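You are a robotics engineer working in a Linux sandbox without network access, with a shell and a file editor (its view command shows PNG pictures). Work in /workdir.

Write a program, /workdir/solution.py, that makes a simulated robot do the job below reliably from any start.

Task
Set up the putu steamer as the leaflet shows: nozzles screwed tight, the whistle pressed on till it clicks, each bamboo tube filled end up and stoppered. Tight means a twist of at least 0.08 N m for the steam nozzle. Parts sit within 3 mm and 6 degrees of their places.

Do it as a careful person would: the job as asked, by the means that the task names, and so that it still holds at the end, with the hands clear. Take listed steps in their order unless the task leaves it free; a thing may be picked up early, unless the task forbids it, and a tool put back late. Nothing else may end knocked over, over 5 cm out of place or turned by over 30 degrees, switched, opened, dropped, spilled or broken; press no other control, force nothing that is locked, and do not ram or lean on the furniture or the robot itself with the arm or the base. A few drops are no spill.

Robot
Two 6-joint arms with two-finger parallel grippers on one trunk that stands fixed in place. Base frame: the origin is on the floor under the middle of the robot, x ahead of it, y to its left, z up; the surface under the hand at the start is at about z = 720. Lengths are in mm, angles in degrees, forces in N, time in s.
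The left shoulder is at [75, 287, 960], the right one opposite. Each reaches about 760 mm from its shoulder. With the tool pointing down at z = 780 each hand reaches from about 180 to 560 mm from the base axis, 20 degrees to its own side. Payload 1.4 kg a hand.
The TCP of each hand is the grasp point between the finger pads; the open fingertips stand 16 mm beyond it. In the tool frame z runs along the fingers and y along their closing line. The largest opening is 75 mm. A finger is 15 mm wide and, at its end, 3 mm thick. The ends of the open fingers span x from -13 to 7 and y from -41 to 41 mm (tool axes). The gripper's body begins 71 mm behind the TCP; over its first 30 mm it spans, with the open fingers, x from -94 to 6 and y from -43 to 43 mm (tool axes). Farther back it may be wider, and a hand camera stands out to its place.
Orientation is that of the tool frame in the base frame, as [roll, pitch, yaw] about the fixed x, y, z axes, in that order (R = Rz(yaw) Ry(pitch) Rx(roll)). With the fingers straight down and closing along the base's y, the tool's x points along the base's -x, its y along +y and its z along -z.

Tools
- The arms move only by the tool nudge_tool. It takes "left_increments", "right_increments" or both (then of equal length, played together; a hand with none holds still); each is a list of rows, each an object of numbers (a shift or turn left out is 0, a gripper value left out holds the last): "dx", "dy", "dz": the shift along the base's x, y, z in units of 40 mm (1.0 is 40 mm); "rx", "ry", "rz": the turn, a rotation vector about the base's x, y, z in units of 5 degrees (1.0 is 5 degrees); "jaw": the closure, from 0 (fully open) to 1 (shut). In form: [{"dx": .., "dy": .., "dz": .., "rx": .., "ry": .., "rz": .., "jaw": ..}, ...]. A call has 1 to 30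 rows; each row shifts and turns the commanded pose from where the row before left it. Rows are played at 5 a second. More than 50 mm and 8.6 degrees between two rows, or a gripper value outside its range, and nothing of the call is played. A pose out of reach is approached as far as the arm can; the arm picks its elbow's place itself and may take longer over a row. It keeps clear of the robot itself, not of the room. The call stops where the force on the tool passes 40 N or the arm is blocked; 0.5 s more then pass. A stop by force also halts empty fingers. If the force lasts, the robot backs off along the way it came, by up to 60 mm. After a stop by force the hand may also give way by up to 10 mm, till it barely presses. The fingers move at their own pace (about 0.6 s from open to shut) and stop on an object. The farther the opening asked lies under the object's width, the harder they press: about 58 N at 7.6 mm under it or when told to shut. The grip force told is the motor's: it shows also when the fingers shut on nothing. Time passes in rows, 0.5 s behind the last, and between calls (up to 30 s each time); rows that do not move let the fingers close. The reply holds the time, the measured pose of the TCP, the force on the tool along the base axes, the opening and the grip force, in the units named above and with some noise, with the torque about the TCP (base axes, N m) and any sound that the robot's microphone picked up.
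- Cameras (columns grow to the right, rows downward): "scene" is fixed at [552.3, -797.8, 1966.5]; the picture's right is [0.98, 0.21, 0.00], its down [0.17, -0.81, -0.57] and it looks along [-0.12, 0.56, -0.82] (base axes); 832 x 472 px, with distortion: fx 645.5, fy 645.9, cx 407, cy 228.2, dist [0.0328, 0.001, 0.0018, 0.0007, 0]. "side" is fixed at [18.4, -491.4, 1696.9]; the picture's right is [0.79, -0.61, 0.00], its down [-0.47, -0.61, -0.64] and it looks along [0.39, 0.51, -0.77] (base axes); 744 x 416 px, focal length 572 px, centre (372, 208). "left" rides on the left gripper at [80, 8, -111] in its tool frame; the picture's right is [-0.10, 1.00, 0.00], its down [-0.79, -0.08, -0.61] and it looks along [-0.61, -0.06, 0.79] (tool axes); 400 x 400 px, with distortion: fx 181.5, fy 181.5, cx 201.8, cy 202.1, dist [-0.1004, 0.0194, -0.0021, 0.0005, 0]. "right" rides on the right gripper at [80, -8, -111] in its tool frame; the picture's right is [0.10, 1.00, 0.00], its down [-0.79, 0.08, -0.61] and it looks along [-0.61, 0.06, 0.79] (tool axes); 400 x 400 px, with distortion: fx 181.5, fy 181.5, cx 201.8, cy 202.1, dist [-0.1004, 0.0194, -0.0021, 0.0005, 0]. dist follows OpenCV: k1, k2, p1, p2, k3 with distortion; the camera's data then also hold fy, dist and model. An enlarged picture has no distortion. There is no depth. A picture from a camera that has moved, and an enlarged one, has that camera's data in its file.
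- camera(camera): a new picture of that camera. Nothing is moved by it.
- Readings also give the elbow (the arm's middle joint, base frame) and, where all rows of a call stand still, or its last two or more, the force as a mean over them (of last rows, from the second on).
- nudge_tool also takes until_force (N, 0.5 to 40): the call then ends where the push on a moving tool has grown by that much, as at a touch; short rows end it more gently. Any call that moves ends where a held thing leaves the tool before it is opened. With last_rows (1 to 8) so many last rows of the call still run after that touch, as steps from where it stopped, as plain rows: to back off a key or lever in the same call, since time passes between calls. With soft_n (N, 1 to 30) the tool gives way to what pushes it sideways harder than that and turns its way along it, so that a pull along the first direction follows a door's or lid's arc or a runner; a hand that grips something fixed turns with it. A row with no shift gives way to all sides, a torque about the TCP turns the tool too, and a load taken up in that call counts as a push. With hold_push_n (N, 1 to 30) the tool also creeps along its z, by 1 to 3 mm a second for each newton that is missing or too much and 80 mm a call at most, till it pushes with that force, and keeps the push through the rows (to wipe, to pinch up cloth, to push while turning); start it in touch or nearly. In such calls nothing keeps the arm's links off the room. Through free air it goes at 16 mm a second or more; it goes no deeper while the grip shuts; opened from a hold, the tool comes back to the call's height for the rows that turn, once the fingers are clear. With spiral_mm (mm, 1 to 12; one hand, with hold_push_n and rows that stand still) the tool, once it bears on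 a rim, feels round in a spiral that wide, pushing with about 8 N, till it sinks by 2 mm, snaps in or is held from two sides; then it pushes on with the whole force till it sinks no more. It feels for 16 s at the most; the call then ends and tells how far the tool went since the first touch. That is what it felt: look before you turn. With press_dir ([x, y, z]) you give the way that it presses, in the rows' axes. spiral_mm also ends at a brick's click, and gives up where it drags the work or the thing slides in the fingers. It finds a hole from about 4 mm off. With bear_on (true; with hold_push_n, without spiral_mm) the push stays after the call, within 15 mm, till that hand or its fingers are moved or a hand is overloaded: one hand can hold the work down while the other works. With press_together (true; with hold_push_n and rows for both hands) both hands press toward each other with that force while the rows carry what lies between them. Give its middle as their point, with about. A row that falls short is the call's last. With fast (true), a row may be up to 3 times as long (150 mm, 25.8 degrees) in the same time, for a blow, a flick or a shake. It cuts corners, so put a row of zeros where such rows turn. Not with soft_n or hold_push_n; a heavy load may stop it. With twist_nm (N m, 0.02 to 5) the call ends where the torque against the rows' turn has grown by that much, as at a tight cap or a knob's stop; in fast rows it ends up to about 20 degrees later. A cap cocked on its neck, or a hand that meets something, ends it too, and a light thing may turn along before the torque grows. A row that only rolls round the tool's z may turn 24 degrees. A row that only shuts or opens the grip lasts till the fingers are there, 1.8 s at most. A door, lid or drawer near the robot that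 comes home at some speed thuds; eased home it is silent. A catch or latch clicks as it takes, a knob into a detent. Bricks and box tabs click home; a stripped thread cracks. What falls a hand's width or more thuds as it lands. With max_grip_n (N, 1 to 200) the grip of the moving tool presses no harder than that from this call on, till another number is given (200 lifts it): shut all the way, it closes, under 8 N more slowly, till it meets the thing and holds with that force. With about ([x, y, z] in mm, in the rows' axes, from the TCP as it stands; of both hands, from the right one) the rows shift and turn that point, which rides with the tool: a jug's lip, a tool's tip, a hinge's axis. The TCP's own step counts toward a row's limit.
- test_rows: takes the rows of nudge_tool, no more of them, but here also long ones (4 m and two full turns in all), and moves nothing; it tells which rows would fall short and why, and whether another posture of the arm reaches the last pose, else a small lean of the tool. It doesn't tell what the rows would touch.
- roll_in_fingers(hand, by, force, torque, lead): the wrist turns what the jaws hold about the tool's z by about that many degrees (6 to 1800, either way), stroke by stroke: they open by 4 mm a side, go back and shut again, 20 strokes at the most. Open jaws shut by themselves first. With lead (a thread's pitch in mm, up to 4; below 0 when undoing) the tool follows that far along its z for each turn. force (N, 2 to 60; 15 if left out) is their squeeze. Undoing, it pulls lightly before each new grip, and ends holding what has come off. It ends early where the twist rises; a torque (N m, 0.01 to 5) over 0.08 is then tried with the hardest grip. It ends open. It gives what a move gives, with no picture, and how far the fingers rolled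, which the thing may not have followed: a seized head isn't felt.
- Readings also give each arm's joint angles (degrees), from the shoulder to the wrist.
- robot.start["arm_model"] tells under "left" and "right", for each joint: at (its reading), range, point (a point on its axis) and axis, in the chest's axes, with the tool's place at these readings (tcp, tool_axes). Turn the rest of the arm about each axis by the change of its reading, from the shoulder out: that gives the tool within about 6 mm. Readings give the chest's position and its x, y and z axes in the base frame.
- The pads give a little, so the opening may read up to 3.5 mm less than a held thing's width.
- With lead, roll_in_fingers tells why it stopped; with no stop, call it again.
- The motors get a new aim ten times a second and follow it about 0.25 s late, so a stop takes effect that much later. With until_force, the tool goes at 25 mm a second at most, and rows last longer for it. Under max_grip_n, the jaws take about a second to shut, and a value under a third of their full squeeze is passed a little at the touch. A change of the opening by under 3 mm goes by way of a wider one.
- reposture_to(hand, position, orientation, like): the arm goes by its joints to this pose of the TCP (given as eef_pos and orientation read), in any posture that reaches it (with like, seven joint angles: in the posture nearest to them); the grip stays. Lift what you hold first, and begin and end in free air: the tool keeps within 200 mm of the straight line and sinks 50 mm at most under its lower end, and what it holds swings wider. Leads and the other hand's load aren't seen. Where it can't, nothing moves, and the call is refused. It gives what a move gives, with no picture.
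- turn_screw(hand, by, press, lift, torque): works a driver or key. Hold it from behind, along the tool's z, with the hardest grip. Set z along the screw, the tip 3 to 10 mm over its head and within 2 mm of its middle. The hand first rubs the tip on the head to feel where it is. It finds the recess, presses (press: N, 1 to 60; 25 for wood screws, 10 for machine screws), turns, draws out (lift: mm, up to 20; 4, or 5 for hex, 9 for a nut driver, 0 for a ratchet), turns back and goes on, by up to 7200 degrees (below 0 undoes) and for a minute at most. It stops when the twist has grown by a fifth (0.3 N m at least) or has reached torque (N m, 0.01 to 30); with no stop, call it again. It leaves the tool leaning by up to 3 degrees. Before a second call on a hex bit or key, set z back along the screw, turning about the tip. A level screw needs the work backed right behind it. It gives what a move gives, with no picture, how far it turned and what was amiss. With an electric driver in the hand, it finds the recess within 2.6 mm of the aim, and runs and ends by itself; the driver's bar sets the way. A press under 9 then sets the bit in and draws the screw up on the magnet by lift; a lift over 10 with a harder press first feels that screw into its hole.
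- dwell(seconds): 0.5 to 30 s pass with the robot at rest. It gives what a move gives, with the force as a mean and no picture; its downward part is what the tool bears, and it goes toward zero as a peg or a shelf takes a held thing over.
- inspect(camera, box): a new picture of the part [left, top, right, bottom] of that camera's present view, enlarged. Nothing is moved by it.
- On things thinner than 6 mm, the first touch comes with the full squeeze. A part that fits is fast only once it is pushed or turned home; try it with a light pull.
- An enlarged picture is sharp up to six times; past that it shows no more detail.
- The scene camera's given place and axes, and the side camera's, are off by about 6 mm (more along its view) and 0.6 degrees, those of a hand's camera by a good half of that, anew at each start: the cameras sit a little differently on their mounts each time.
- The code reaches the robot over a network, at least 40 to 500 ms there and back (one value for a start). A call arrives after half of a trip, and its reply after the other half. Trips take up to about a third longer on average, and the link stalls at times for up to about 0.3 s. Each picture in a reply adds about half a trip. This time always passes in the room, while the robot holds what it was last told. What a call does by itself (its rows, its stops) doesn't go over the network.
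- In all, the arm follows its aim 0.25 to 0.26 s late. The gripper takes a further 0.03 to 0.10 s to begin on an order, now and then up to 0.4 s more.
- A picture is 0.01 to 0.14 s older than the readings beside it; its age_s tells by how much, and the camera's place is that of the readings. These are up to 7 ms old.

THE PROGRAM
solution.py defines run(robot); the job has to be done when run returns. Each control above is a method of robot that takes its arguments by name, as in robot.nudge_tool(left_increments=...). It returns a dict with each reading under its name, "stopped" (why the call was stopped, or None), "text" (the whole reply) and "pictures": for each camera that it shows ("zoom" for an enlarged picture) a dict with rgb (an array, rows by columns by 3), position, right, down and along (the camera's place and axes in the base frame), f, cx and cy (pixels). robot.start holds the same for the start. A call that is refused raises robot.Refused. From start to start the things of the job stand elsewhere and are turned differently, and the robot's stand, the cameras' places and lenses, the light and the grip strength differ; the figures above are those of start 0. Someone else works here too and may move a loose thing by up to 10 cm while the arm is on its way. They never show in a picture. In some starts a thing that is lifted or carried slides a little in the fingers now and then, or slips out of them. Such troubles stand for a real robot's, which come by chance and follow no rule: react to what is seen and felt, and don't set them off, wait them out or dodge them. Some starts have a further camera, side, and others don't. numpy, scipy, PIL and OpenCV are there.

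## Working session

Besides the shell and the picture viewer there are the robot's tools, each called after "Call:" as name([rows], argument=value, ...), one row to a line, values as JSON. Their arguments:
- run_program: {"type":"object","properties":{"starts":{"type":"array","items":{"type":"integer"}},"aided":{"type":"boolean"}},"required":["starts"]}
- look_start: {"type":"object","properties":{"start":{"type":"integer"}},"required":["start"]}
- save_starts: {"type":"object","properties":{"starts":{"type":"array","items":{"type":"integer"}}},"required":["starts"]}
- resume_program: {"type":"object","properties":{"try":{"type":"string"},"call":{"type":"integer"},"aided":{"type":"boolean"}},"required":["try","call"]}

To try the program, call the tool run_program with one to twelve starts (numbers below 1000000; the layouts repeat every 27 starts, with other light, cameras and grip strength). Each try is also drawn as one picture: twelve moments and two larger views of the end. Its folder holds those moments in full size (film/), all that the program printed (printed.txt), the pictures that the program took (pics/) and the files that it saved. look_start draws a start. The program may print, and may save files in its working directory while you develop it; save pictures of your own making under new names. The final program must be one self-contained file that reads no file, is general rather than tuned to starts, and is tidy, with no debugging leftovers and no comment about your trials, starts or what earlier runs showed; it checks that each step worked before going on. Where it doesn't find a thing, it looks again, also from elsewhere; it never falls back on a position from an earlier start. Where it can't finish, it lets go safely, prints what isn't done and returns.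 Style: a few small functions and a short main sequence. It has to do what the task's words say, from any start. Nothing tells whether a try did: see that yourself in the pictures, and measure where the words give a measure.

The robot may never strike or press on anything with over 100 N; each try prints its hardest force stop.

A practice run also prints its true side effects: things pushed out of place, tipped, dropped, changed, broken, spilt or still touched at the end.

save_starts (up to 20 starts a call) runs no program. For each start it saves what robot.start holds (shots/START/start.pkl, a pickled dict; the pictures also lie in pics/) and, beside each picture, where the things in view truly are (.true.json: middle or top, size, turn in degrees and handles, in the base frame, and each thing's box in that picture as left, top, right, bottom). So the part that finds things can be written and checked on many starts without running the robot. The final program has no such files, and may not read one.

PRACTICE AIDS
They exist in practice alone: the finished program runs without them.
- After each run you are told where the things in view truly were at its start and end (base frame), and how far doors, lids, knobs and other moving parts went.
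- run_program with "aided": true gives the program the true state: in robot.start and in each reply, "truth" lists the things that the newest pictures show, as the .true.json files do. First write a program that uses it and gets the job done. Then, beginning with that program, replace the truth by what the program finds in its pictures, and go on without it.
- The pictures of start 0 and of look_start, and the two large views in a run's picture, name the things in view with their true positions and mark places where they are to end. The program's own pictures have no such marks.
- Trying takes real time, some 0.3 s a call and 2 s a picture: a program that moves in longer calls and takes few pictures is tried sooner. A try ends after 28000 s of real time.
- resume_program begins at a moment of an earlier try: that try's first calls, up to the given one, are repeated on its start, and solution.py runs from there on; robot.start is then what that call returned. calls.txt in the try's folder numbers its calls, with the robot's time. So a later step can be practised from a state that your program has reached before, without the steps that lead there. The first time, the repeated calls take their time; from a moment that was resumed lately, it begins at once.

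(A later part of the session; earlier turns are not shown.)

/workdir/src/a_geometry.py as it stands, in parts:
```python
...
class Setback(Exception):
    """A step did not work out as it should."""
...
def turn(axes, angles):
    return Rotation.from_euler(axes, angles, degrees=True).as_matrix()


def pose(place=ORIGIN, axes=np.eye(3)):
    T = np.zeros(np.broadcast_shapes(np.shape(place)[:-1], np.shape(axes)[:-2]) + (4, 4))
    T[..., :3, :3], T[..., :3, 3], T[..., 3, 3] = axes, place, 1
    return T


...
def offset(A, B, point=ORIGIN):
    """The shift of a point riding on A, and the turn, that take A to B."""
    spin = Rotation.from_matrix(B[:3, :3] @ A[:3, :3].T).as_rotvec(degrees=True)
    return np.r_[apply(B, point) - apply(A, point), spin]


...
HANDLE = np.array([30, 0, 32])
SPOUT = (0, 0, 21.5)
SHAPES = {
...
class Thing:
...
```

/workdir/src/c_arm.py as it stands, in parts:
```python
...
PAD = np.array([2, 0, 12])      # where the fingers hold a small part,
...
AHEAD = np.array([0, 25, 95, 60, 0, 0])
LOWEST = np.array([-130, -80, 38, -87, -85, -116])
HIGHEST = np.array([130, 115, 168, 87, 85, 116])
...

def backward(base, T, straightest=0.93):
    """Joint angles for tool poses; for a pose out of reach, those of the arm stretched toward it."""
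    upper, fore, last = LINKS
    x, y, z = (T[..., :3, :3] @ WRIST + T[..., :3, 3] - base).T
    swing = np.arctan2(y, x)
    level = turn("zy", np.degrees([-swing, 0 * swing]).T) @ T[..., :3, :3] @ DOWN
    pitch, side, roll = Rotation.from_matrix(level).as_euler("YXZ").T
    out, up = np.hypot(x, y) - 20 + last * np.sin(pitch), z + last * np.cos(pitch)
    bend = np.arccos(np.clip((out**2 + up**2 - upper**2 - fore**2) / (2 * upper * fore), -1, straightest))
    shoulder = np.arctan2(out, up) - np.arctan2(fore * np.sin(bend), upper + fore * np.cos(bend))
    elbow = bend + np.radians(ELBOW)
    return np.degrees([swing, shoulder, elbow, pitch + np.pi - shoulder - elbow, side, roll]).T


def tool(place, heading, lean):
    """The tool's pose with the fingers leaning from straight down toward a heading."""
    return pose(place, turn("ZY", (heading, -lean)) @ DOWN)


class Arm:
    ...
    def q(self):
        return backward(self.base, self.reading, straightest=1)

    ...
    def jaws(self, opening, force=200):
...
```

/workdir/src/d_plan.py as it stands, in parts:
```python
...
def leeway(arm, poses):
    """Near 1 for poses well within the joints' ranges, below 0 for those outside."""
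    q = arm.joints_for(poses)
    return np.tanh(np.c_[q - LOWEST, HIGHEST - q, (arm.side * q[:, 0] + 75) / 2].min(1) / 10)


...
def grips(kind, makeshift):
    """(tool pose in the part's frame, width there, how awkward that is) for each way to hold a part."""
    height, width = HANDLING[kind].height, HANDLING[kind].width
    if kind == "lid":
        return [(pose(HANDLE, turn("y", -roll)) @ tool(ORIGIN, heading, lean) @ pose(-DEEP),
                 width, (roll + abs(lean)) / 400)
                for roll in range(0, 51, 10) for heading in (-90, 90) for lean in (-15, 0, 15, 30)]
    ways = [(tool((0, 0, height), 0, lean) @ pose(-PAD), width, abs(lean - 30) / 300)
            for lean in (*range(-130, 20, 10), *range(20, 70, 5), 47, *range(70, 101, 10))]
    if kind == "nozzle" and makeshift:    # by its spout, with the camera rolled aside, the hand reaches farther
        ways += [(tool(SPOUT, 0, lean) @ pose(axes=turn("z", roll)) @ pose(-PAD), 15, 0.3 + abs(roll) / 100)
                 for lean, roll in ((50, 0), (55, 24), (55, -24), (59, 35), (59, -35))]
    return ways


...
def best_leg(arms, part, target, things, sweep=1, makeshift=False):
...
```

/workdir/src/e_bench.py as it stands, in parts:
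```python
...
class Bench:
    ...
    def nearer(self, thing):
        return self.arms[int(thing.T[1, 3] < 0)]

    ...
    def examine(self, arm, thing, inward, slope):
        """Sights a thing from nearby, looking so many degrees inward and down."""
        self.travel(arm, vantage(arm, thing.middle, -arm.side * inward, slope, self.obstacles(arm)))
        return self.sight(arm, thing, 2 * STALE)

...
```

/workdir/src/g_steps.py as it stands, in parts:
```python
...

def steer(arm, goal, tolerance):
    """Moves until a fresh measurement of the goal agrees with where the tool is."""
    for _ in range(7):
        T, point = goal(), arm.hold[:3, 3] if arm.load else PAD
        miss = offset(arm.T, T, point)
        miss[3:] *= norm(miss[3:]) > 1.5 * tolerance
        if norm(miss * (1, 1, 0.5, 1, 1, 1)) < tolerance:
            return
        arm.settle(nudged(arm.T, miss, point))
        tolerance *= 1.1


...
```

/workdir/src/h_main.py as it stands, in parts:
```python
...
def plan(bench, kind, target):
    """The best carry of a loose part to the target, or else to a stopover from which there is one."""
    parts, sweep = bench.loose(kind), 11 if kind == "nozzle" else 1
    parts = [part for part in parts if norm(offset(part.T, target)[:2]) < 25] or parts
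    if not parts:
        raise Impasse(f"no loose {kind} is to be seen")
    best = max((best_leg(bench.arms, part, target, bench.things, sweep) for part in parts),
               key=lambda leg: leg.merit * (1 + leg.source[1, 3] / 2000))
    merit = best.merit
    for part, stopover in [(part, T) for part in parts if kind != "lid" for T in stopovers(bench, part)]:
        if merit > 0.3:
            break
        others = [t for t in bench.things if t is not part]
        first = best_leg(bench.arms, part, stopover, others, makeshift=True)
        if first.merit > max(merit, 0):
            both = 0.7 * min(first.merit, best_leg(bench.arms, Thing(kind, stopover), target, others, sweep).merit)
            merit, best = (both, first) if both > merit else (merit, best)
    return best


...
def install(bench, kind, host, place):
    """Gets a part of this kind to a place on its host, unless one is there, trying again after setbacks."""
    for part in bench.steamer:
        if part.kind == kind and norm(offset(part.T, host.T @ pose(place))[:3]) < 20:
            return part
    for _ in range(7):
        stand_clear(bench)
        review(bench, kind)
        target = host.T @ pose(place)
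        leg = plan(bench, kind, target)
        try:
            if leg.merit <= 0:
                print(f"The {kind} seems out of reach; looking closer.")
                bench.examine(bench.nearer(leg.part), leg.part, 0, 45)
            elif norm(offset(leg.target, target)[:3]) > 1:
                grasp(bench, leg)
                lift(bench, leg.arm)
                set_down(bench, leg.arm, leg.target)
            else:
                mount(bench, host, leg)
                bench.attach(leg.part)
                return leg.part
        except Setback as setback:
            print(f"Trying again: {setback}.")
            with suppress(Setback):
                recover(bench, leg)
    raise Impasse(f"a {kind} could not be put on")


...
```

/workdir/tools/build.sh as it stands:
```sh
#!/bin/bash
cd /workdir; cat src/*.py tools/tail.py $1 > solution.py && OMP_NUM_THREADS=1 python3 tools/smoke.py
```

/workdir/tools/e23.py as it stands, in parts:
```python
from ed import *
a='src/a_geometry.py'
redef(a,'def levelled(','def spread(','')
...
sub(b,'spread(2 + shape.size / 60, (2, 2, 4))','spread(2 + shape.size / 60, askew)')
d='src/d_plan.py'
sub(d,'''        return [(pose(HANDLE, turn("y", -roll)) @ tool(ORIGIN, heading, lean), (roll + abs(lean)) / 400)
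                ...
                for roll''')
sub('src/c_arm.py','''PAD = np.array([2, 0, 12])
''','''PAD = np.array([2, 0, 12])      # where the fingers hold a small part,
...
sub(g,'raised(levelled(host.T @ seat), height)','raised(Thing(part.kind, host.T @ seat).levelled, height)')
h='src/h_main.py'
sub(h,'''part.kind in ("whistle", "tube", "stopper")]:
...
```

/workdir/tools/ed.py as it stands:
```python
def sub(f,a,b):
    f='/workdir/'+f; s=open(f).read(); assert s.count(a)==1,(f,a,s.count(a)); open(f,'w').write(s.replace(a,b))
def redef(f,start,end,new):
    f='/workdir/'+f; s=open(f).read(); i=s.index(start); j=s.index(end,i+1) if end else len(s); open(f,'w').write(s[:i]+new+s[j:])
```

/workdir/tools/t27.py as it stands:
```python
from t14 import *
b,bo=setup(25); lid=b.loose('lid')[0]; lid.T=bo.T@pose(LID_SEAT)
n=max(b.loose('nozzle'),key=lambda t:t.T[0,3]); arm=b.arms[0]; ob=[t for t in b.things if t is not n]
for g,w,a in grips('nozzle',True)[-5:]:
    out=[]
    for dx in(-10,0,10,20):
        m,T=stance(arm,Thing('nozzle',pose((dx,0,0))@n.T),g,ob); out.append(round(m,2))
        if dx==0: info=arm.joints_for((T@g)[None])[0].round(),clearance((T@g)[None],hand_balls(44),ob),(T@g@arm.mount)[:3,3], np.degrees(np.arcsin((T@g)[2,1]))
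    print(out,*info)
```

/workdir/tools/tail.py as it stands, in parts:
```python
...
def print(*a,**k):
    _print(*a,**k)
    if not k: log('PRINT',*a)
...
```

```bash
cd /workdir; L=runs/026_start25/log.txt; grep TEST $L | cut -c1-260; awk '/PLAN nozzle/{f=1} f' $L | grep -v "learn" | grep -vE "see (lid|tube|stopper|whistle)" | sed 's/ M\[[^]]*\]//; s/  */ /g' | cut -c1-170 | head -64
```

```text
76 TEST 40 every row is in reach
77 TEST 36 every row is in reach
78 TEST 32 every row is in reach
79 TEST 28 every row is in reach
80 TEST 24 every row is in reach
81 TEST 20 every row is in reach
217 PLAN nozzle left lean 59 merit 0.07 [763.6 236.2 717.3] [320. 0. 720.]
218 mv l n3 [0 0 0 0 0 0] max_g=200 -> [321.2 326. 996.7] F[-0.8 0.1 -1. ] w43.9 g0.2 t278 
219 mv l n23 [ 418.8 -111. -202.4 12.5 -47.5 -47.2] -> [739. 215.4 796.6] F[0. 0.2 0.8] w43.9 g0.1 t283 
220 see nozzle q0.75 at[754.4 232.4 718.9] tilt0.3 d[-9.3 -3.7 1.6 0.3 0.2 0.1] sd[0.4 0.2 0.3] ([755.0, 232.0, 733.0], 145.0, 0)
221 see nozzle q0.76 at[754.2 232.6 719.1] tilt0.3 d[-0.2 0.2 0.2 0.2 0.2 0. ] sd[0.3 0.2 0.2] ([755.0, 232.0, 733.0], 145.0, 0)
222 mv l n9 [ -3.3 1.8 -13.9 -0. -0. 0. ] until=15 -> [736. 217.4 782. ] F[-0.9 -0.3 1.3] w43.9 g0.0 t286 
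223 see nozzle q0.72 at[754.5 234.5 719.1] tilt0.2 d[ 0.3 2. -0. 0.2 0.1 0. ] sd[0.3 0.2 0.2] ([755.0, 232.0, 733.0], 145.0, 0)
224 see nozzle q0.73 at[754.5 234.5 719.1] tilt0.3 d[-0. 0. 0.1 0.2 0.2 0. ] sd[0.3 0.2 0.2] ([755.0, 232.0, 733.0], 145.0, 0)
225 mv l n13 [ 12.2 16. -32.6 -0. -0. 0. ] until=15 -> [748.2 233.2 749.6] F[-4. 0.1 1.4] w43.9 g0.0 t290 
226 see nozzle q0.79 at[754.3 236.2 719.2] tilt0.2 d[-0.3 1.7 0.1 0.2 -0. -0. ] sd[0.3 0.2 0.1] ([755.0, 232.0, 733.0], 145.0, 0)
227 see nozzle q0.78 at[754.2 236.3 719.2] tilt0.2 d[-0.1 0.1 0. 0.2 -0. -0. ] sd[0.3 0.2 0.1] ([755.0, 232.0, 733.0], 145.0, 0)
228 mv l n8 [ 2. 4.3 -5.4 -0. -0. 0. ] until=15 -> [750.5 237.4 743.5] F[-4. 0.3 1.4] w43.9 g0.0 t293 
229 see nozzle q0.80 at[754.6 235.5 718.9] tilt0.2 d[ 0.4 -0.8 -0.3 0.2 -0.1 0.1] sd[0.3 0.3 0.1] ([755.0, 232.0, 733.0], 145.0, 0)
230 mv l n3 [0 0 0 0 0 0] max_g=28 -> [755.6 236.2 750. ] F[-0.6 -0.2 1.6] w10.7 g26.0 t296 
231 mv l n3 [0 0 0 0 0 0] max_g=28 -> [755.7 236.2 750. ] F[-2.8 -0.4 2.5] w10.7 g25.9 t297 
232 mv l n7 [-0.4 0. 25. 0. -0. -0. ] -> [748.9 236.7 764.4] F[ 4.8 -0.8 -2.2] w9.7 g31.1 t299 
233 see nozzle q0.26 at[745. 239.4 736.2] tilt7.6 d[-0.6 3.5 3. -0. 5.4 0. ] sd[0.6 0.4 0.1] ([758.0, 236.0, 748.0], 145.0, 28)
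234 see nozzle q0.30 at[747.2 236.2 727.9] tilt5.2 d[-0.2 -0.9 -5.1 5. -2.4 1.1] sd[0.8 0.6 0.3] ([758.0, 236.0, 748.0], 145.0, 28)
234 PRINT Trying again: the nozzle is not where it was.
235 mv l n10 [15.5 0.4 29.5 0.2 -1.5 -0.2] -> [763.6 237.5 796.7] F[ 0.3 -0.2 0.4] w9.7 g31.1 t303 
236 mv l n12 [ 1.3 -0.7 -36. 0.2 -0.4 -0.2] until=15 -> [764.7 236.9 759.5] F[-4.5 0.5 0.7] w9.6 g31.0 t306 
237 mv l n30 [ 0.3 -0. -22. -0. 0. 0. ] until=5 -> [763.7 237. 754.1] F[ 1.1 -0.4 0.3] w9.6 g30.5 t308 {'stopped': 'row 7 (left hand): the force on the tool changed by as
238 mv l n23 [ 0.2 -0. -16.6 -0. -0. 0. ] until=6 -> [764.6 236.8 752.5] F[ 0.8 -0.1 0. ] w9.6 g30.6 t309 {'stopped': 'row 2 (left hand): the force on the tool changed by
239 mv l n21 [ 0.2 -0. -15. 0. -0. 0. ] until=8 -> [766.8 236.3 752.9] F[ 2.7 -0.8 0.8] w9.6 g30.5 t311 {'stopped': 'row 6 (left hand): the force on the tool changed by a
240 mv l n3 [0 0 0 0 0 0] max_g=200 -> [765.8 237.2 750.5] F[ 2.9 -0.3 -0.8] w43.6 g0.0 t312 
241 mv l n10 [-15.2 -17.4 38.5 0.1 0. -0. ] -> [750.3 219.7 786.8] F[ 4.5 -0.2 -1.4] w43.6 g0.1 t315 
242 mv l n21 [-257. -194.4 134.9 -10. 38.4 19.9] -> [495.5 25.1 925.8] F[-2.5 1.5 -0.7] w43.6 g0.0 t320 
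244 mv l n11 [ 23.3 54.7 -17.7 -10.5 -6.5 -39.9] -> [517.3 80.9 905.5] F[-0.6 0.2 -0.2] w43.6 g0.1 t323 
246 mv l n14 [-35.5 -90.1 8.4 11. 1.5 64.6] -> [482. -11.5 917.2] F[-2.6 2.4 -0.7] w43.6 g0.1 t327 
248 mv l n8 [ -4.9 43.2 -11.4 -2. -4.5 -24.2] -> [476. 33.3 902.2] F[ 1.5 -1.2 -0.2] w43.6 g0.0 t330 
250 mv l n18 [-157.1 294.8 93.8 4.1 23. 24.6] -> [321.3 328.8 997.4] F[1.2 0.1 0.6] w43.6 g0.1 t334 
251 mv l n3 [0 0 0 0 0 0] max_g=200 -> [320.8 328.4 997.3] F[-0.1 0.1 -0.7] w3.2 g0.1 t336 
255 see nozzle q0.87 at[414.5 143.3 717.6] tilt0.2 d[-0.2 -1.1 -0.8 0. 0.2 -0. ] sd[1.1 1.2 2.2] ([414.0, 144.0, 733.0], 130.0, 0)
261 see nozzle q0.79 at[458.3 6.8 714.1] tilt0.2 d[ 1.3 -2.1 -1.4 0.1 0.1 0. ] sd[1.6 2.3 2.5] ([455.0, 11.0, 733.0], -155.0, 0)
261 PLAN nozzle left lean 59 merit 0.07 [765.7 235.8 721.6] [320. 0. 720.]
262 mv l n3 [0 0 0 0 0 0] max_g=200 -> [320.1 327.9 997.3] F[ 0.1 0.1 -0.2] w44.2 g0.0 t346 
263 mv l n23 [ 427.2 -68. -198. -15. -45.8 35.7] -> [747.2 260.2 799.8] F[-2.2 0.4 1.1] w44.2 g0.1 t352 
264 see nozzle q0.74 at[781.6 245.5 717.7] tilt0.4 d[16. 9.8 -3.9 0.2 0.3 0.2] sd[0.7 0.2 0.4] ([783.0, 243.0, 733.0], 147.0, 0)
265 see nozzle q0.75 at[781.3 245.5 717.9] tilt0.5 d[-0.3 -0.1 0.3 0.2 0.5 0. ] sd[0.4 0.1 0.2] ([783.0, 243.0, 733.0], 147.0, 0)
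266 mv l n11 [ 18.5 3.4 -17.8 -0. -0. -0. ] until=15 -> [766.5 263.4 784.3] F[-3.9 -0. 1. ] w44.2 g0.1 t355 
267 see nozzle q0.74 at[780.9 247.4 718. ] tilt0.5 d[-0.4 1.9 0. 0.3 0.5 0. ] sd[0.4 0.1 0.2] ([783.0, 243.0, 733.0], 147.0, 0)
268 see nozzle q0.74 at[780.9 247.4 717.9] tilt0.5 d[ 0. -0. -0. 0.2 0.4 0. ] sd[0.4 0.1 0.2] ([783.0, 243.0, 733.0], 147.0, 0)
269 mv l n13 [ 2.8 -13.5 -35. 0. 0. 0. ] until=15 -> [767.8 248.8 748. ] F[-3.5 0.5 1.2] w44.2 g0.1 t359 
270 see nozzle q0.82 at[780.7 244.6 717.5] tilt0.4 d[-0.2 -2.8 -0.4 0.3 0.3 -0. ] sd[0.4 0.2 0.1] ([783.0, 243.0, 733.0], 147.0, 0)
271 mv l n9 [ 0.6 -2.5 1.7 0. 0. 0. ] until=15 -> [768.8 246.3 750.9] F[-1.7 0.1 1.2] w44.2 g0.0 t362 
272 see nozzle q0.82 at[780.7 244.3 718. ] tilt0.4 d[-0.1 -0.3 0.5 0.4 0.2 0. ] sd[0.4 0.2 0.1] ([783.0, 243.0, 733.0], 147.0, 0)
273 mv l n9 [-0.2 0.1 -1.4 -0. -0. -0. ] until=15 -> [768.8 246.5 748.3] F[-3.7 0.5 1.2] w44.2 g0.0 t365 
274 see nozzle q0.83 at[781. 244.2 718.4] tilt0.4 d[ 0.4 -0.2 0.4 0.4 0.3 0. ] sd[0.4 0.2 0.1] ([783.0, 243.0, 733.0], 147.0, 0)
275 mv l n9 [-0.1 0.3 1.3 -0. -0. -0. ] until=15 -> [767.7 246.8 748.8] F[-4. 0.3 1.4] w44.2 g0.1 t367 
276 see nozzle q0.84 at[780.9 244.9 718.2] tilt0.4 d[-0.1 0.7 -0.2 0.4 0.2 0. ] sd[0.4 0.2 0.1] ([783.0, 243.0, 733.0], 147.0, 0)
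277 mv l n9 [ 0.4 0.2 0.8 -0. -0. -0. ] until=15 -> [767.8 246.7 749.8] F[ 1. -0.1 0.2] w44.2 g0.1 t370 
278 see nozzle q0.81 at[780.9 244.5 718.5] tilt0.4 d[-0. -0.3 0.3 0.4 0.2 0. ] sd[0.4 0.2 0.1] ([783.0, 243.0, 733.0], 147.0, 0)
279 mv l n9 [ 0.4 0.3 0.2 -0. -0. -0. ] until=15 -> [769.6 246.5 751.8] F[-0.3 0. 1.1] w44.2 g0.1 t373 
280 see nozzle q0.81 at[780.8 244.9 718. ] tilt0.5 d[-0.1 0.3 -0.5 0.5 0.1 0. ] sd[0.4 0.2 0.1] ([783.0, 243.0, 733.0], 147.0, 0)
281 mv l n9 [-0.7 0.4 -2.5 -0. -0. -0. ] until=15 -> [768.2 247.8 748.3] F[-0.1 -0.1 1. ] w44.2 g0.0 t376 
282 see nozzle q0.85 at[780.8 246. 718.1] tilt0.4 d[0. 1.1 0.1 0.4 0.2 0. ] sd[0.4 0.2 0.1] ([783.0, 243.0, 733.0], 147.0, 0)
283 mv l n9 [-0.1 -2. -3.5 -0.8 -0. 1. ] until=15 -> [768.6 245.8 744.6] F[-1. 0. 0.4] w44.2 g0.0 t378 
284 see nozzle q0.85 at[780.9 244.1 718.5] tilt0.5 d[ 0.2 -1.9 0.4 0.3 0.4 -0. ] sd[0.4 0.2 0.1] ([783.0, 243.0, 733.0], 147.0, 0)
285 mv l n9 [-0.5 -1.7 0.5 0. 0. 0. ] until=15 -> [768. 243.9 745.5] F[-3.8 0.2 1.3] w44.2 g0.2 t381 
286 see nozzle q0.84 at[780.9 244.1 717.9] tilt0.5 d[-0.1 0. -0.6 0.3 0.4 0. ] sd[0.4 0.2 0.1] ([783.0, 243.0, 733.0], 147.0, 0)
287 mv l n9 [-0.3 0.4 -1.1 -0. -0. -0. ] until=15 -> [767.5 244.3 744.2] F[-1.7 0.3 1.1] w44.2 g0.0 t384 
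288 see nozzle q0.86 at[780.8 244.6 717.9] tilt0.5 d[-0. 0.5 0. 0.4 0.4 0. ] sd[0.4 0.2 0.1] ([783.0, 243.0, 733.0], 147.0, 0)
289 mv l n9 [ 0.3 0.4 0.3 -0. -0. -0. ] until=15 -> [768.1 244.5 745.1] F[-4.5 0.4 1.5] w44.2 g0.0 t386 
290 see nozzle q0.84 at[781. 244.8 718.1] tilt0.5 d[0.2 0.3 0.1 0.3 0.4 0. ] sd[0.4 0.2 0.1] ([783.0, 243.0, 733.0], 147.0, 0)
```

```bash
cd /workdir/tools; python3 - <<'E'
from ed import *
sub('src/a_geometry.py','SPOUT = (0, 0, 21.5)','SPOUT = (0, 0, 20)')
sub('src/c_arm.py','[-130, -80, 38,','[-130, -80, 22,')
sub('src/c_arm.py','straightest=0.93','straightest=0.992')
sub('src/d_plan.py','''    return np.tanh(np.c_[q - LOWEST, HIGHEST - q, (arm.side * q[:, 0] + 75) / 2].min(1) / 10)
''','''    margins = np.c_[(q - LOWEST) / (1, 1, 2.5, 1, 1, 1), HIGHEST - q, (arm.side * q[:, 0] + 75) / 2]
    return np.tanh(margins.min(1) / 10)
''')
sub('src/d_plan.py','''    if kind == "nozzle" and makeshift:    # by its spout, with the camera rolled aside, the hand reaches farther
        ways += [(tool(SPOUT, 0, lean) @ pose(axes=turn("z", roll)) @ pose(-PAD), 15, 0.3 + abs(roll) / 100)
                 for lean, roll in ((50, 0), (55, 24), (55, -24), (59, 35), (59, -35))]
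''','''    if kind == "nozzle" and makeshift:    # too weak to screw by, but it reaches farther and needs less room
        ways += [(tool(SPOUT, 0, lean) @ pose(-PAD), 14, 0.3) for lean in (30, 45, 50, 52, 54)]
''')
sub('src/h_main.py','''        try:
            if leg.merit <= 0:
                print(f"The {kind} seems out of reach; looking closer.")
                bench.examine(bench.nearer(leg.part), leg.part, 0, 45)
''','''        try:
            if leg.merit < EASY:
                bench.examine(bench.nearer(leg.part), leg.part, 0, 45)
                leg = plan(bench, kind, target)
            if leg.merit <= 0:
                print(f"The {kind} seems out of reach.")
''')
sub('src/h_main.py','if merit > 0.3:','if merit > EASY:')
sub('src/d_plan.py','SPINS = ','EASY = 0.3    # a carry of less merit is at the edge of what the arms can do\nSPINS = ')
E
export OMP_NUM_THREADS=1; python3 t27.py; seq 0 26 | xargs -n1 -P2 python3 t14.py | sort -n
```

```text
[np.float64(-0.04), np.float64(-0.04), np.float64(-0.04), np.float64(-0.04)] [  -2.   84.   21.   83.  -29. -105.] [-9.53] [795.8  355.08 806.95] 0.0
[np.float64(-0.04), np.float64(-0.04), np.float64(-0.04), np.float64(-0.04)] [   2.   85.   21.   81.  -45. -100.] [18.47] [774.93 373.17 771.17] 0.0
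[np.float64(0.55), np.float64(-0.03), np.float64(-0.04), np.float64(-0.04)] [-6. 89. 21. 20.  1.  0.] [-0.49] [611.66 252.12 758.64] 0.0
[np.float64(0.7), np.float64(0.43), np.float64(-0.04), np.float64(-0.04)] [-6. 84. 33. 11.  1.  0.] [2.67] [611.1  252.17 753.59] 0.0
[np.float64(0.56), np.float64(0.56), np.float64(-0.03), np.float64(-0.04)] [-6. 81. 40.  5.  1.  0.] [3.04] [610.72 252.2  748.51] 0.0
0 yaw3 5s lil33:72 nol30:90 nol35:95 nol35:93 whr45:91 tur50:84 tur40:89 tur35:94 stl30:89 str45:88 str35:93
1 yaw2 5s lil40:78 nol30:96 nol35:90 nor30:91 whr35:96 tur35:91 tur30:96 tur30:98 str40:91 str35:95 str30:98
2 yaw1 5s lil33:79 nol30:97 nor35:92 nor30:93 whr30:95 tur35:92 tur30:96 tur30:98 str40:91 str35:95 str30:98
3 yaw-4 4s lil25:76 nol30:97 nol35:94 nol45:60 whr40:54 tul55:85 tur50:88 tur40:92 stl40:84 str50:87 str45:91
4 yaw-7 4s lil41:74 nol35:91 nor30:92 nor47:76 whr35:96 tur30:92 tur30:98 tur30:99 str35:93 str35:96 str50:86
5 yaw-5 3s lil52:73 nol47:81 nor47:49 nor47:87 whr50:90 tul40:87 tur50:91 tur45:93 str55:85 str50:90 str45:93
6 yaw2 4s lil20:80 nol40:89 nol30:97 nol35:89 whr47:92 tul50:85 tur45:89 tur35:94 stl30:90 str45:89 str40:93
7 yaw5 4s lil42:76 nol40:93 nol45:84 nor30:89 whr45:93 tur45:90 tur40:94 tur35:96 str45:90 str40:93 str35:95
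8 yaw7 4s lil40:76 nol30:96 nor35:92 nol40:48 whr35:94 tur35:92 tur30:95 tur30:98 str40:91 str35:95 str30:97
9 yaw0 4s lil33:74 nol30:92 nol35:97 nol30:87 whr50:78 tul40:92 tul47:87 tur40:90 stl25:91 stl35:87 str40:90
10 yaw1 4s lil25:74 nol47:88 nol30:98 nol30:89 whr45:82 tul40:90 tur47:86 tur40:91 stl30:90 str50:85 str40:90
11 yaw-6 4s lil50:77 nol40:90 nor47:84 nor40:92 whr35:89 tur47:88 tur40:93 tur35:96 str50:88 str45:92 str40:95
12 yaw-4 5s lil42:74 nol35:92 nor30:95 nor47:75 whr30:97 tur35:95 tur30:98 tur30:99 str35:93 str30:97 str30:98
13 yaw2 4s lil42:75 nol47:91 nol47:80 nor45:86 whr47:92 tur50:89 tur45:93 tur40:95 str50:89 str45:92 str40:94
14 yaw7 5s lil30:77 nol25:93 nol25:95 nol30:97 whl47:73 tul30:98 tul35:93 tul50:86 stl30:97 stl30:94 str50:80
15 yaw2 4s lil20:76 nol30:96 nol35:94 nor30:94 whr40:94 tur45:87 tur35:93 tur30:97 str47:87 str40:91 str30:96
16 yaw5 5s lil40:79 nol30:97 nor35:91 nor30:96 whr40:95 tur40:91 tur35:95 tur30:98 str40:91 str35:95 str30:97
17 yaw-1 4s lil33:72 nol35:96 nol30:87 nol30:95 whr40:92 tul45:88 tur40:90 tur35:94 stl30:87 str45:88 str35:94
18 yaw5 4s lil33:74 nol47:89 nol30:96 nol40:92 whr55:68 tul40:90 tul55:88 tur55:85 stl30:96 stl35:92 str55:86
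19 yaw-6 5s lil40:78 nol30:92 nol35:90 nor30:97 whr35:96 tur40:89 tur30:88 tur30:98 str45:90 str35:95 str50:87
20 yaw1 4s lil52:72 nol45:87 nol45:55 nol30:73(stop390,0) nor40:89 whr47:92 tur45:87 tur45:93 tur40:95 str50:89 str45:92 str50:91
21 yaw2 4s lil42:76 nol45:91 nor45:86 nor40:60 whr55:85 tur45:91 tur40:94 tur35:96 str47:90 str40:93 str35:95
22 yaw73 4s lil18:80 nol25:76 nol30:84 nol35:72 whr30:96 tur30:88 tur30:93 tur30:96 str30:88 str30:94 str35:95
23 yaw88 4s lil10:75 nol25:91 nol30:95 nol30:89 whr45:86 tur35:84 tur30:90 tur35:92 str35:84 str30:90 str40:91
24 yaw0 4s lil30:78 nol35:96 nol30:95 nol35:86 whr50:69 tur45:88 tur35:93 tur30:97 str45:87 str35:93 str30:96
25 yaw0 8s lil50:76 nol45:91 nor47:88 nol54:39(stop311,-9) nol55:45 whr40:90 tur45:90 tur40:94 tur35:96 str47:90 str40:93 str35:95
26 yaw-2 4s lil40:79 nol35:94 nol47:90 nor47:89 whr40:87 tur55:86 tur45:91 tur40:94 str55:86 str47:90 str40:93
```

```bash
cd /workdir/tools; python3 - <<'E'
from ed import *
sub('src/d_plan.py','''    margins = np.c_[(q - LOWEST) / (1, 1, 2.5, 1, 1, 1), HIGHEST - q, (arm.side * q[:, 0] + 75) / 2]
''','''    margins = np.c_[q - LOWEST, HIGHEST - q, (arm.side * q[:, 0] + 75) / 2]
    margins[:, 2] *= abs(margins[:, 2]) / 68    # the last degrees of the elbow add hardly any reach
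''')
sub('src/h_main.py','''        if first.merit > max(merit, 0):
            both = 0.7 * min(first.merit, best_leg(bench.arms, Thing(kind, stopover), target, others, sweep).merit)
            merit, best = (both, first) if both > merit else (merit, best)
''','''        to_beat = max(1.5 * merit, 0)
        if first.merit > to_beat:
            both = min(first.merit, best_leg(bench.arms, Thing(kind, stopover), target, others, sweep).merit)
            merit, best = (both, first) if both > to_beat else (merit, best)
''')
E
export OMP_NUM_THREADS=1; echo 0 3 5 13 18 20 21 24 25 26 | xargs -n1 -P2 python3 t14.py | sort -n; grep -n "leeway\|comfort(" ../src/*.py
```

```text
0 yaw3 6s lil33:72 nol30:90 nol35:95 nol30:96 whr40:92 tur50:84 tur40:89 tur30:95 stl30:89 str40:89 str35:94
3 yaw-4 5s lil25:76 nol30:97 nol30:98 nol45:44 whr55:46 tul50:87 tur47:89 tur40:93 stl35:84 str47:89 str40:93
5 yaw-5 4s lil52:74 nol47:86 nol45:50 nor45:87 whr45:93 tur55:88 tur45:93 tur35:96 str55:88 str45:93 str40:95
13 yaw2 5s lil50:77 nol40:94 nol47:84 nor45:86 whr40:95 tur45:91 tur40:94 tur30:97 str47:90 str40:94 str35:97
18 yaw5 6s lil33:74 nol47:94 nol30:98 nol35:96 whr55:63 tul40:93 tul47:90 tur50:87 stl30:96 stl30:93 str55:87
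20 yaw1 4s lil42:73 nol40:88 nol40:51 nol50:47 whr40:95 tur45:87 tur40:95 tur30:98 str45:91 str40:95 str45:94
21 yaw2 4s lil42:76 nol40:93 nor40:86 nor40:60 whr55:90 tur40:92 tur35:96 tur30:99 str45:91 str35:96 str30:99
24 yaw0 6s lil30:78 nol30:97 nol30:95 nol35:86 whr50:67 tur40:89 tur30:95 tur30:97 str45:88 str35:93 str30:97
25 yaw0 5s lil50:76 nol35:95 nor45:89 nol54:32(stop390,0) nor30:92 whr35:92 tur40:91 tur35:96 tur30:98 str45:91 str35:95 str30:98
26 yaw-2 5s lil40:79 nol30:98 nol40:93 nor40:90 whr40:87 tur50:88 tur40:93 tur35:96 str55:87 str45:91 str35:96
../src/d_plan.py:49:def leeway(arm, poses):
../src/d_plan.py:57:def comfort(arm, poses, kind, obstacles):
../src/d_plan.py:62:        worst = np.minimum(worst, leeway(arm, T))
../src/d_plan.py:93:    room = comfort(arm, poses, part.kind, obstacles)
../src/d_plan.py:134:    merit = np.minimum(np.minimum(leeway(arm, poses), room / 40), 0.8)
../src/g_steps.py:34:        if comfort(arm, (part.T @ leg.grip)[None], part.kind, bench.obstacles(arm, part)) < -0.3:
../src/g_steps.py:125:    free = comfort(arm, poses, "nozzle", bench.obstacles(arm, nozzle)) > 0.3
```

```bash
cd /workdir/tools; python3 - <<'E'
from ed import *
sub('src/g_steps.py','''        steer(arm, goal, tolerance)
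    arm.jaws(0, handling.force)
''','''        steer(arm, goal, tolerance)
    if norm(offset(arm.T, part.T @ leg.grip, PAD)[:3]) > 5:
        raise Setback(f"the fingers do not get round the {part.kind}")
    arm.jaws(0, handling.force)
''')
E
cd ..; tools/build.sh | tail -1 | cut -c1-200
```

```text
['452 PRINT Trying again: the nozzle does not sit in its place.', '465 PRINT Stopping: a nozzle could not be put on.', '465 PRINT Not put on: nozzle, nozzle, nozzle, whistle, tube, tube, tube, stopper
```

Call:
run_program(starts=[21,22,23,25])

```text
start 21: the program ran to its end; ended at 1848 s after 1008 calls; force stops 0; side effects: none; picture: runs/027_start21/film.png
truly, at the start (base frame, mm): putu boiler middle [568.0, -12.0, 760.0], turned -88.0 degrees; boiler lid middle [491.0, 381.0, 750.0], turned -82.0 degrees; bamboo tube middle [609.0, -188.0, 756.0], turned 63.0 degrees; wooden stopper middle [501.0, -177.0, 740.0], turned 170.0 degrees; bamboo tube middle [577.0, -284.0, 756.0], turned -90.0 degrees; wooden stopper middle [497.0, -284.0, 740.0], turned -90.0 degrees; bamboo tube middle [394.0, -374.0, 752.0], turned -12.0 degrees; wooden stopper middle [512.0, -385.0, 740.0], turned 179.0 degrees; steam nozzle middle [670.0, 302.0, 733.0], turned -12.0 degrees; steam nozzle middle [391.0, 75.0, 733.0], turned 32.0 degrees; steam nozzle middle [452.0, 191.0, 737.0], turned 109.0 degrees; steam whistle middle [675.0, -559.0, 738.0], turned -179.0 degrees; red putu tray middle [497.0, 336.0, 726.0], turned -82.0 degrees
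truly, at the end (base frame, mm): putu boiler middle [571.0, -13.0, 760.0], turned -87.0 degrees; boiler lid middle [572.0, -12.0, 818.0], turned -87.0 degrees; bamboo tube middle [541.0, 57.0, 835.0], turned 95.0 degrees; wooden stopper middle [542.0, 58.0, 875.0], turned -176.0 degrees; bamboo tube middle [545.0, -13.0, 835.0], turned -56.0 degrees; wooden stopper middle [545.0, -14.0, 875.0], turned -56.0 degrees; bamboo tube middle [548.0, -84.0, 835.0], turned 21.0 degrees; wooden stopper middle [548.0, -83.0, 875.0], turned -148.0 degrees; steam nozzle middle [541.0, 56.0, 816.0], turned -42.0 degrees; steam nozzle middle [544.0, -14.0, 816.0], turned 46.0 degrees; steam nozzle middle [548.0, -84.0, 816.0], turned 94.0 degrees; steam whistle middle [613.0, -96.0, 821.0], turned -147.0 degrees; red putu tray middle [497.0, 336.0, 726.0], turned -82.0 degrees; red bamboo tray middle [543.0, -316.0, 726.0], turned -90.0 degrees
The steamer is set up.

start 22: the program ran to its end; ended at 2079 s after 1305 calls; force stops 0; side effects: none; picture: runs/027_start22/film.png
truly, at the start (base frame, mm): putu boiler middle [382.0, -10.0, 760.0], turned 163.0 degrees; boiler lid middle [544.0, 357.0, 750.0], turned -90.0 degrees; bamboo tube middle [336.0, -158.0, 752.0], turned -116.0 degrees; wooden stopper middle [512.0, -181.0, 740.0], turned -95.0 degrees; bamboo tube middle [580.0, -305.0, 756.0], turned -40.0 degrees; wooden stopper middle [497.0, -284.0, 740.0], turned -90.0 degrees; bamboo tube middle [554.0, -388.0, 756.0], turned 111.0 degrees; wooden stopper middle [613.0, -440.0, 740.0], turned -157.0 degrees; steam nozzle middle [518.0, 159.0, 737.0], turned -135.0 degrees; steam nozzle middle [416.0, 175.0, 733.0], turned -144.0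 degrees; steam nozzle middle [681.0, 271.0, 733.0], turned 68.0 degrees; steam whistle middle [371.0, -540.0, 738.0], turned -74.0 degrees; red putu tray middle [544.0, 312.0, 726.0], turned -90.0 degrees; red bamboo tray middle [543.0, -316.0, 726.0], turned -90.0 degrees
truly, at the end (base frame, mm): putu boiler middle [382.0, -10.0, 760.0], turned 163.0 degrees; boiler lid middle [381.0, -10.0, 818.0], turned -17.0 degrees; bamboo tube middle [306.0, -18.0, 835.0], turned -61.0 degrees; wooden stopper middle [306.0, -19.0, 875.0], turned -22.0 degrees; bamboo tube middle [372.0, -38.0, 835.0], turned 24.0 degrees; wooden stopper middle [372.0, -38.0, 875.0], turned -50.0 degrees; bamboo tube middle [439.0, -57.0, 835.0], turned 144.0 degrees; wooden stopper middle [439.0, -58.0, 875.0], turned -107.0 degrees; steam nozzle middle [306.0, -17.0, 816.0], turned -138.0 degrees; steam nozzle middle [373.0, -37.0, 816.0], turned 159.0 degrees; steam nozzle middle [440.0, -57.0, 816.0], turned 1.0 degrees; steam whistle middle [474.0, 0.0, 821.0], turned -3.0 degrees; red bamboo tray middle [543.0, -316.0, 726.0], turned -90.0 degrees; red putu tray middle [544.0, 312.0, 726.0], turned -90.0 degrees
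Trying again: the lid does not sit in its place.
Trying again: the lid does not sit in its place.
Trying again: the nozzle slipped out of the fingers.
Trying again: the fingers did not close on the nozzle.
Trying again: the nozzle is not where it was.
The steamer is set up.

start 23: the program ran to its end; ended at 1562 s after 1032 calls; force stops 0; side effects: none; picture: runs/027_start23/film.png
truly, at the start (base frame, mm): putu boiler middle [419.0, 95.0, 760.0], turned 178.0 degrees; boiler lid middle [543.0, 449.0, 750.0], turned -90.0 degrees; bamboo tube middle [340.0, -121.0, 752.0], turned 147.0 degrees; wooden stopper middle [400.0, -12.0, 736.0], turned -92.0 degrees; bamboo tube middle [577.0, -184.0, 756.0], turned -90.0 degrees; wooden stopper middle [497.0, -184.0, 740.0], turned -90.0 degrees; bamboo tube middle [482.0, -325.0, 756.0], turned 106.0 degrees; wooden stopper middle [497.0, -262.0, 740.0], turned -90.0 degrees; steam nozzle middle [590.0, 275.0, 737.0], turned 138.0 degrees; steam nozzle middle [536.0, 256.0, 737.0], turned 30.0 degrees; steam nozzle middle [382.0, 251.0, 733.0], turned -122.0 degrees; steam whistle middle [556.0, -352.0, 742.0], turned 40.0 degrees; red bamboo tray middle [543.0, -216.0, 726.0], turned -90.0 degrees
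truly, at the end (base frame, mm): putu boiler middle [418.0, 97.0, 760.0], turned 178.0 degrees; boiler lid middle [417.0, 98.0, 818.0], turned 178.0 degrees; bamboo tube middle [489.0, 124.0, 835.0], turned 126.0 degrees; wooden stopper middle [490.0, 124.0, 875.0], turned -85.0 degrees; bamboo tube middle [418.0, 127.0, 835.0], turned -33.0 degrees; wooden stopper middle [418.0, 126.0, 875.0], turned -22.0 degrees; bamboo tube middle [349.0, 130.0, 835.0], turned -146.0 degrees; wooden stopper middle [350.0, 130.0, 875.0], turned 18.0 degrees; steam nozzle middle [418.0, 126.0, 816.0], turned 157.0 degrees; steam nozzle middle [488.0, 123.0, 816.0], turned 87.0 degrees; steam nozzle middle [348.0, 128.0, 816.0], turned -121.0 degrees; steam whistle middle [330.0, 65.0, 821.0], turned 76.0 degrees; red putu tray middle [543.0, 404.0, 726.0], turned -90.0 degrees; red bamboo tray middle [543.0, -216.0, 726.0], turned -90.0 degrees
The steamer is set up.

start 25: the program ran to its end; ended at 1160 s after 813 calls; force stops 0; side effects: none; picture: runs/027_start25/film.png
truly, at the start (base frame, mm): putu boiler middle [566.0, -6.0, 760.0], turned -90.0 degrees; boiler lid middle [551.0, 348.0, 750.0], turned -89.0 degrees; bamboo tube middle [406.0, -178.0, 752.0], turned 143.0 degrees; wooden stopper middle [497.0, -206.0, 740.0], turned -90.0 degrees; bamboo tube middle [577.0, -284.0, 756.0], turned -90.0 degrees; wooden stopper middle [497.0, -284.0, 740.0], turned -90.0 degrees; bamboo tube middle [570.0, -383.0, 756.0], turned -45.0 degrees; wooden stopper middle [497.0, -362.0, 740.0], turned -90.0 degrees; steam nozzle middle [414.0, 144.0, 733.0], turned 130.0 degrees; steam nozzle middle [755.0, 232.0, 733.0], turned 145.0 degrees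; steam nozzle middle [455.0, 11.0, 733.0], turned -155.0 degrees; steam whistle middle [371.0, -303.0, 738.0], turned -129.0 degrees; red putu tray middle [552.0, 303.0, 726.0], turned -89.0 degrees; red bamboo tray middle [543.0, -316.0, 726.0], turned -90.0 degrees
truly, at the end (base frame, mm): putu boiler middle [567.0, -6.0, 760.0], turned -90.0 degrees; boiler lid middle [567.0, -6.0, 818.0], turned -89.0 degrees; bamboo tube middle [406.0, -178.0, 752.0], turned 143.0 degrees; wooden stopper middle [497.0, -206.0, 740.0], turned -90.0 degrees; bamboo tube middle [577.0, -284.0, 756.0], turned -90.0 degrees; wooden stopper middle [497.0, -284.0, 740.0], turned -90.0 degrees; bamboo tube middle [570.0, -383.0, 756.0], turned -45.0 degrees; wooden stopper middle [497.0, -362.0, 740.0], turned -90.0 degrees; steam nozzle middle [538.0, 64.0, 816.0], turned 133.0 degrees; steam nozzle middle [755.0, 232.0, 733.0], turned 145.0 degrees; steam nozzle middle [539.0, -6.0, 816.0], turned -20.0 degrees; steam whistle middle [371.0, -303.0, 738.0], turned -129.0 degrees; red bamboo tray middle [543.0, -316.0, 726.0], turned -90.0 degrees; red putu tray middle [552.0, 303.0, 726.0], turned -89.0 degrees
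Trying again: the nozzle slipped out of the fingers.
The nozzle seems out of reach.
The nozzle seems out of reach.
The nozzle seems out of reach.
The nozzle seems out of reach.
The nozzle seems out of reach.
The nozzle seems out of reach.
The nozzle seems out of reach.
Stopping: a nozzle could not be put on.
Not put on: nozzle, whistle, tube, tube, tube, stopper, stopper, stopper
```

```bash
cd /workdir; c() { sed 's/ M\[[^]]*\]//; s/  */ /g' | cut -c1-${1:-150}; }; L=runs/027_start25/log.txt; grep -E "PLAN|PRINT|see leaflet q0.[89]|see tray q0.[6-9]" $L | c | head -22; echo; grep -B7 "slipped" $L | c 200; echo; grep -E "see nozzle q0.[5-9]. at\[7[4-6]" $L | tail -4 | c; grep learn $L | tail -1| c 200;  L=runs/027_start22/log.txt; echo; grep -E "PLAN|PRINT|AFTER|MISSED" $L | c | head -32
```

```text
50 see tray q0.92 at[562.4 299.5 709.4] tilt1.1 d[-0.4 -1.6 0.4 0.8 0.7 0.5] sd[0.7 0.6 0.8]
51 see tray q0.76 at[728.2 414.5 728.6] tilt1.1 d[ 8.7 -6.3 4.3 -1.1 0.1 -2.4] sd[4.6 2.9 3.4]
57 see tray q0.84 at[ 544.9 -318.1 717.4] tilt2.5 d[-2.3 0. 1.9 -0.4 2.4 -0.3] sd[0.7 0.6 0.8]
58 see tray q0.79 at[ 868.5 -424.9 719.6] tilt0.8 d[ 0.9 0.5 -0.5 -0.7 0.3 -0.6] sd[5.7 2.8 3.2]
67 see leaflet q0.95 at[690. -28.2 723.2] tilt0.6 d[-2.7 2.2 2.6 0.5 0.2 0.8] sd[3.3 2.3 2.1]
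73 see leaflet q0.96 at[687. -37.7 724.5] tilt0.6 d[ 0.9 0.4 -0.5 -0.3 0.5 -0.3] sd[1.5 0.8 0.8]
167 PLAN lid left lean 50 merit 0.77 [549.1 350.8 738. ] [568.6 -6.5 802.8]
210 PLAN nozzle left lean 30 merit 0.76 [414.7 144.5 718.1] [540.2 65.4 803.7]
367 PLAN nozzle left lean 40 merit 0.46 [457. 9.1 715.4] [540. -7.7 804.6]
384 PRINT Trying again: the nozzle slipped out of the fingers.
586 PLAN nozzle left lean 100 merit 0.33 [437.6 -19.5 735.2] [307. 0. 733.]
621 PLAN nozzle right lean 60 merit 0.78 [306.1 -1.7 734.9] [542.2 -6.2 804.1]
750 PLAN nozzle right lean 80 merit -0.00 [763.2 234.2 717. ] [542.3 -76.5 803.7]
752 PLAN nozzle right lean 80 merit -0.00 [757.5 233.7 717.5] [542.3 -76.5 803.7]
752 PRINT The nozzle seems out of reach.
760 PLAN nozzle right lean 80 merit -0.00 [757.5 233.7 717.5] [542.3 -76.5 803.7]
762 PLAN nozzle right lean 80 merit -0.00 [756.9 233.9 717.5] [542.3 -76.5 803.7]
762 PRINT The nozzle seems out of reach.
770 PLAN nozzle right lean 80 merit -0.00 [756.9 233.9 717.5] [542.3 -76.5 803.7]
772 PLAN nozzle right lean 80 merit -0.00 [757.2 233.9 718.1] [542.3 -76.5 803.7]
772 PRINT The nozzle seems out of reach.
780 PLAN nozzle right lean 80 merit -0.00 [757.2 233.9 718.1] [542.3 -76.5 803.7]

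378 mv l n8 [-0.2 0.2 -6.7 -1. -0.7 0.4] until=15 -> [451.9 15. 736.1] F[-0.6 0.6 0.9] w43.9 g0.0 t544 
379 see nozzle q0.78 at[454.6 9.2 721.4] tilt0.5 d[ 0.7 0.6 -0. 0.2 0.5 0. ] sd[0.3 0.3 0.1]
380 mv l n3 [0 0 0 0 0 0] max_g=28 -> [452.8 14.4 735.9] F[-0.1 -0.2 0.9] w24.5 g24.3 t547 
381 mv l n3 [0 0 0 0 0 0] max_g=28 -> [452.8 14.4 735.9] F[ 0.9 -0.5 -0. ] w24.5 g24.6 t548 
382 mv l n7 [-0.3 0.2 25. -0. -0. -0. ] -> [451.4 14.5 757.8] F[ 0.9 -0.5 -1.9] w24.5 g24.4 t550 
383 see nozzle q0.76 at[453.2 8.5 743.7] tilt1.2 d[-0.2 -0.7 0.4 0.3 0.4 0.6] sd[0.3 0.3 0.1]
384 mv l n10 [ 85.2 -15.5 107.3 -0.7 -0.4 0.2] -> [524.6 -0.5 863.3] F[ 3.8 -2.3 -0.8] w0.0 g28.8 t552 {'stopped': 'row 8 (left hand): the held thing left the tool; the comman'}
384 PRINT Trying again: the nozzle slipped out of the fingers.

782 see nozzle q0.76 at[756.9 235. 717.7] tilt0.7 d[-0.3 1.1 -0.4 0.4 0.5 0.1] sd[1.5 0.1 0.9]
792 see nozzle q0.77 at[756.8 234. 717.8] tilt0.6 d[-0.1 -1. 0.1 0.5 0.3 0. ] sd[1.5 0.1 0.9]
802 see nozzle q0.74 at[757.1 234. 717.9] tilt0.6 d[ 0.4 -0. 0.1 0.4 0.4 0. ] sd[1.5 0.1 0.9]
812 see nozzle q0.76 at[757.3 233.3 717.9] tilt0.7 d[ 0.2 -0.8 -0.1 0.5 0.5 -0.1] sd[1.5 0.1 0.9]
740 learn 6 [569.5 -6.4 803.9 0.7] [ 0.1 0.7 -0.3 1.1 -1.5 1. 0. -0.2 1.8 0.3 -0.5 -0.2 0.2 0. 0. ]

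171 PLAN lid left lean 18 merit 0.81 [542.5 365. 732.7] [386.8 -9. 803.1]
200 MISSED lid
211 MISSED lid
234 AFTER lid [-0.2 -1. -1.7 2. -0.9 0.2] False
237 AFTER lid [-0.6 -1. -2.3 2.6 -0.9 -0.4] False
237 PRINT Trying again: the lid does not sit in its place.
259 PLAN lid left lean 0 merit 0.90 [382.4 -10.8 799.6] [383.1 -6.8 803.4]
307 AFTER lid [-4.2 5.4 7.5 0.8 -0.4 0.5] False
310 AFTER lid [-4.3 4.7 6.9 1.3 -0.6 0.3] False
310 PRINT Trying again: the lid does not sit in its place.
332 PLAN lid right lean 50 merit 0.80 [377.9 -5.6 809.9] [381.7 -11.6 803.1]
359 MISSED lid
370 AFTER lid [ 0.7 1.7 -1.8 -1.1 0.6 0.8] True
380 PLAN nozzle left lean 30 merit 0.53 [518.8 166.9 716.5] [306.6 -17.6 802.4]
554 AFTER nozzle [-0.3 -0.3 0.2 0.9 1. 0.7] True
563 PLAN nozzle left lean 30 merit 0.61 [415.4 173. 716.9] [374.4 -40.2 804.2]
676 AFTER nozzle [ 0.4 -0.4 -0.3 0.1 1. -0.5] True
685 PLAN nozzle left lean 45 merit 0.67 [686.7 266.6 711.1] [390. 140. 720.]
700 PRINT Trying again: the nozzle slipped out of the fingers.
720 PLAN nozzle left lean 45 merit 0.59 [686.7 266.6 711.1] [390. 140. 720.]
733 PRINT Trying again: the fingers did not close on the nozzle.
807 PLAN nozzle left lean 45 merit 0.47 [708.6 277. 715.9] [442.2 -60.2 803.9]
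846 PRINT Trying again: the nozzle is not where it was.
867 PLAN nozzle right lean 30 merit 0.95 [440.4 -61.3 809. ] [441.3 -59.5 804. ]
972 AFTER nozzle [ 0.4 0. -0.1 -0.7 0.1 -0.9] True
980 PLAN whistle right lean 30 merit 0.96 [ 368.4 -546. 719.5] [475. -0.6 803.9]
1026 AFTER whistle [ 0.1 -0.6 0.5 -0.5 0.3 0.2] True
1033 PLAN tube right lean 30 merit 0.88 [ 337.1 -160.8 718.8] [308.2 -15.1 803.7]
1078 AFTER tube [-0.6 -2. 0.8 0.1 -0. 0.3] True
1084 PLAN tube right lean 30 merit 0.93 [ 579.4 -310.8 722.2] [374.3 -33.8 804.7]
1127 AFTER tube [-0.9 -1.8 0.8 0. -0.1 -2.3] True
1133 PLAN tube right lean 30 merit 0.96 [ 551.5 -389.5 724. ] [442. -56. 803.9]
```

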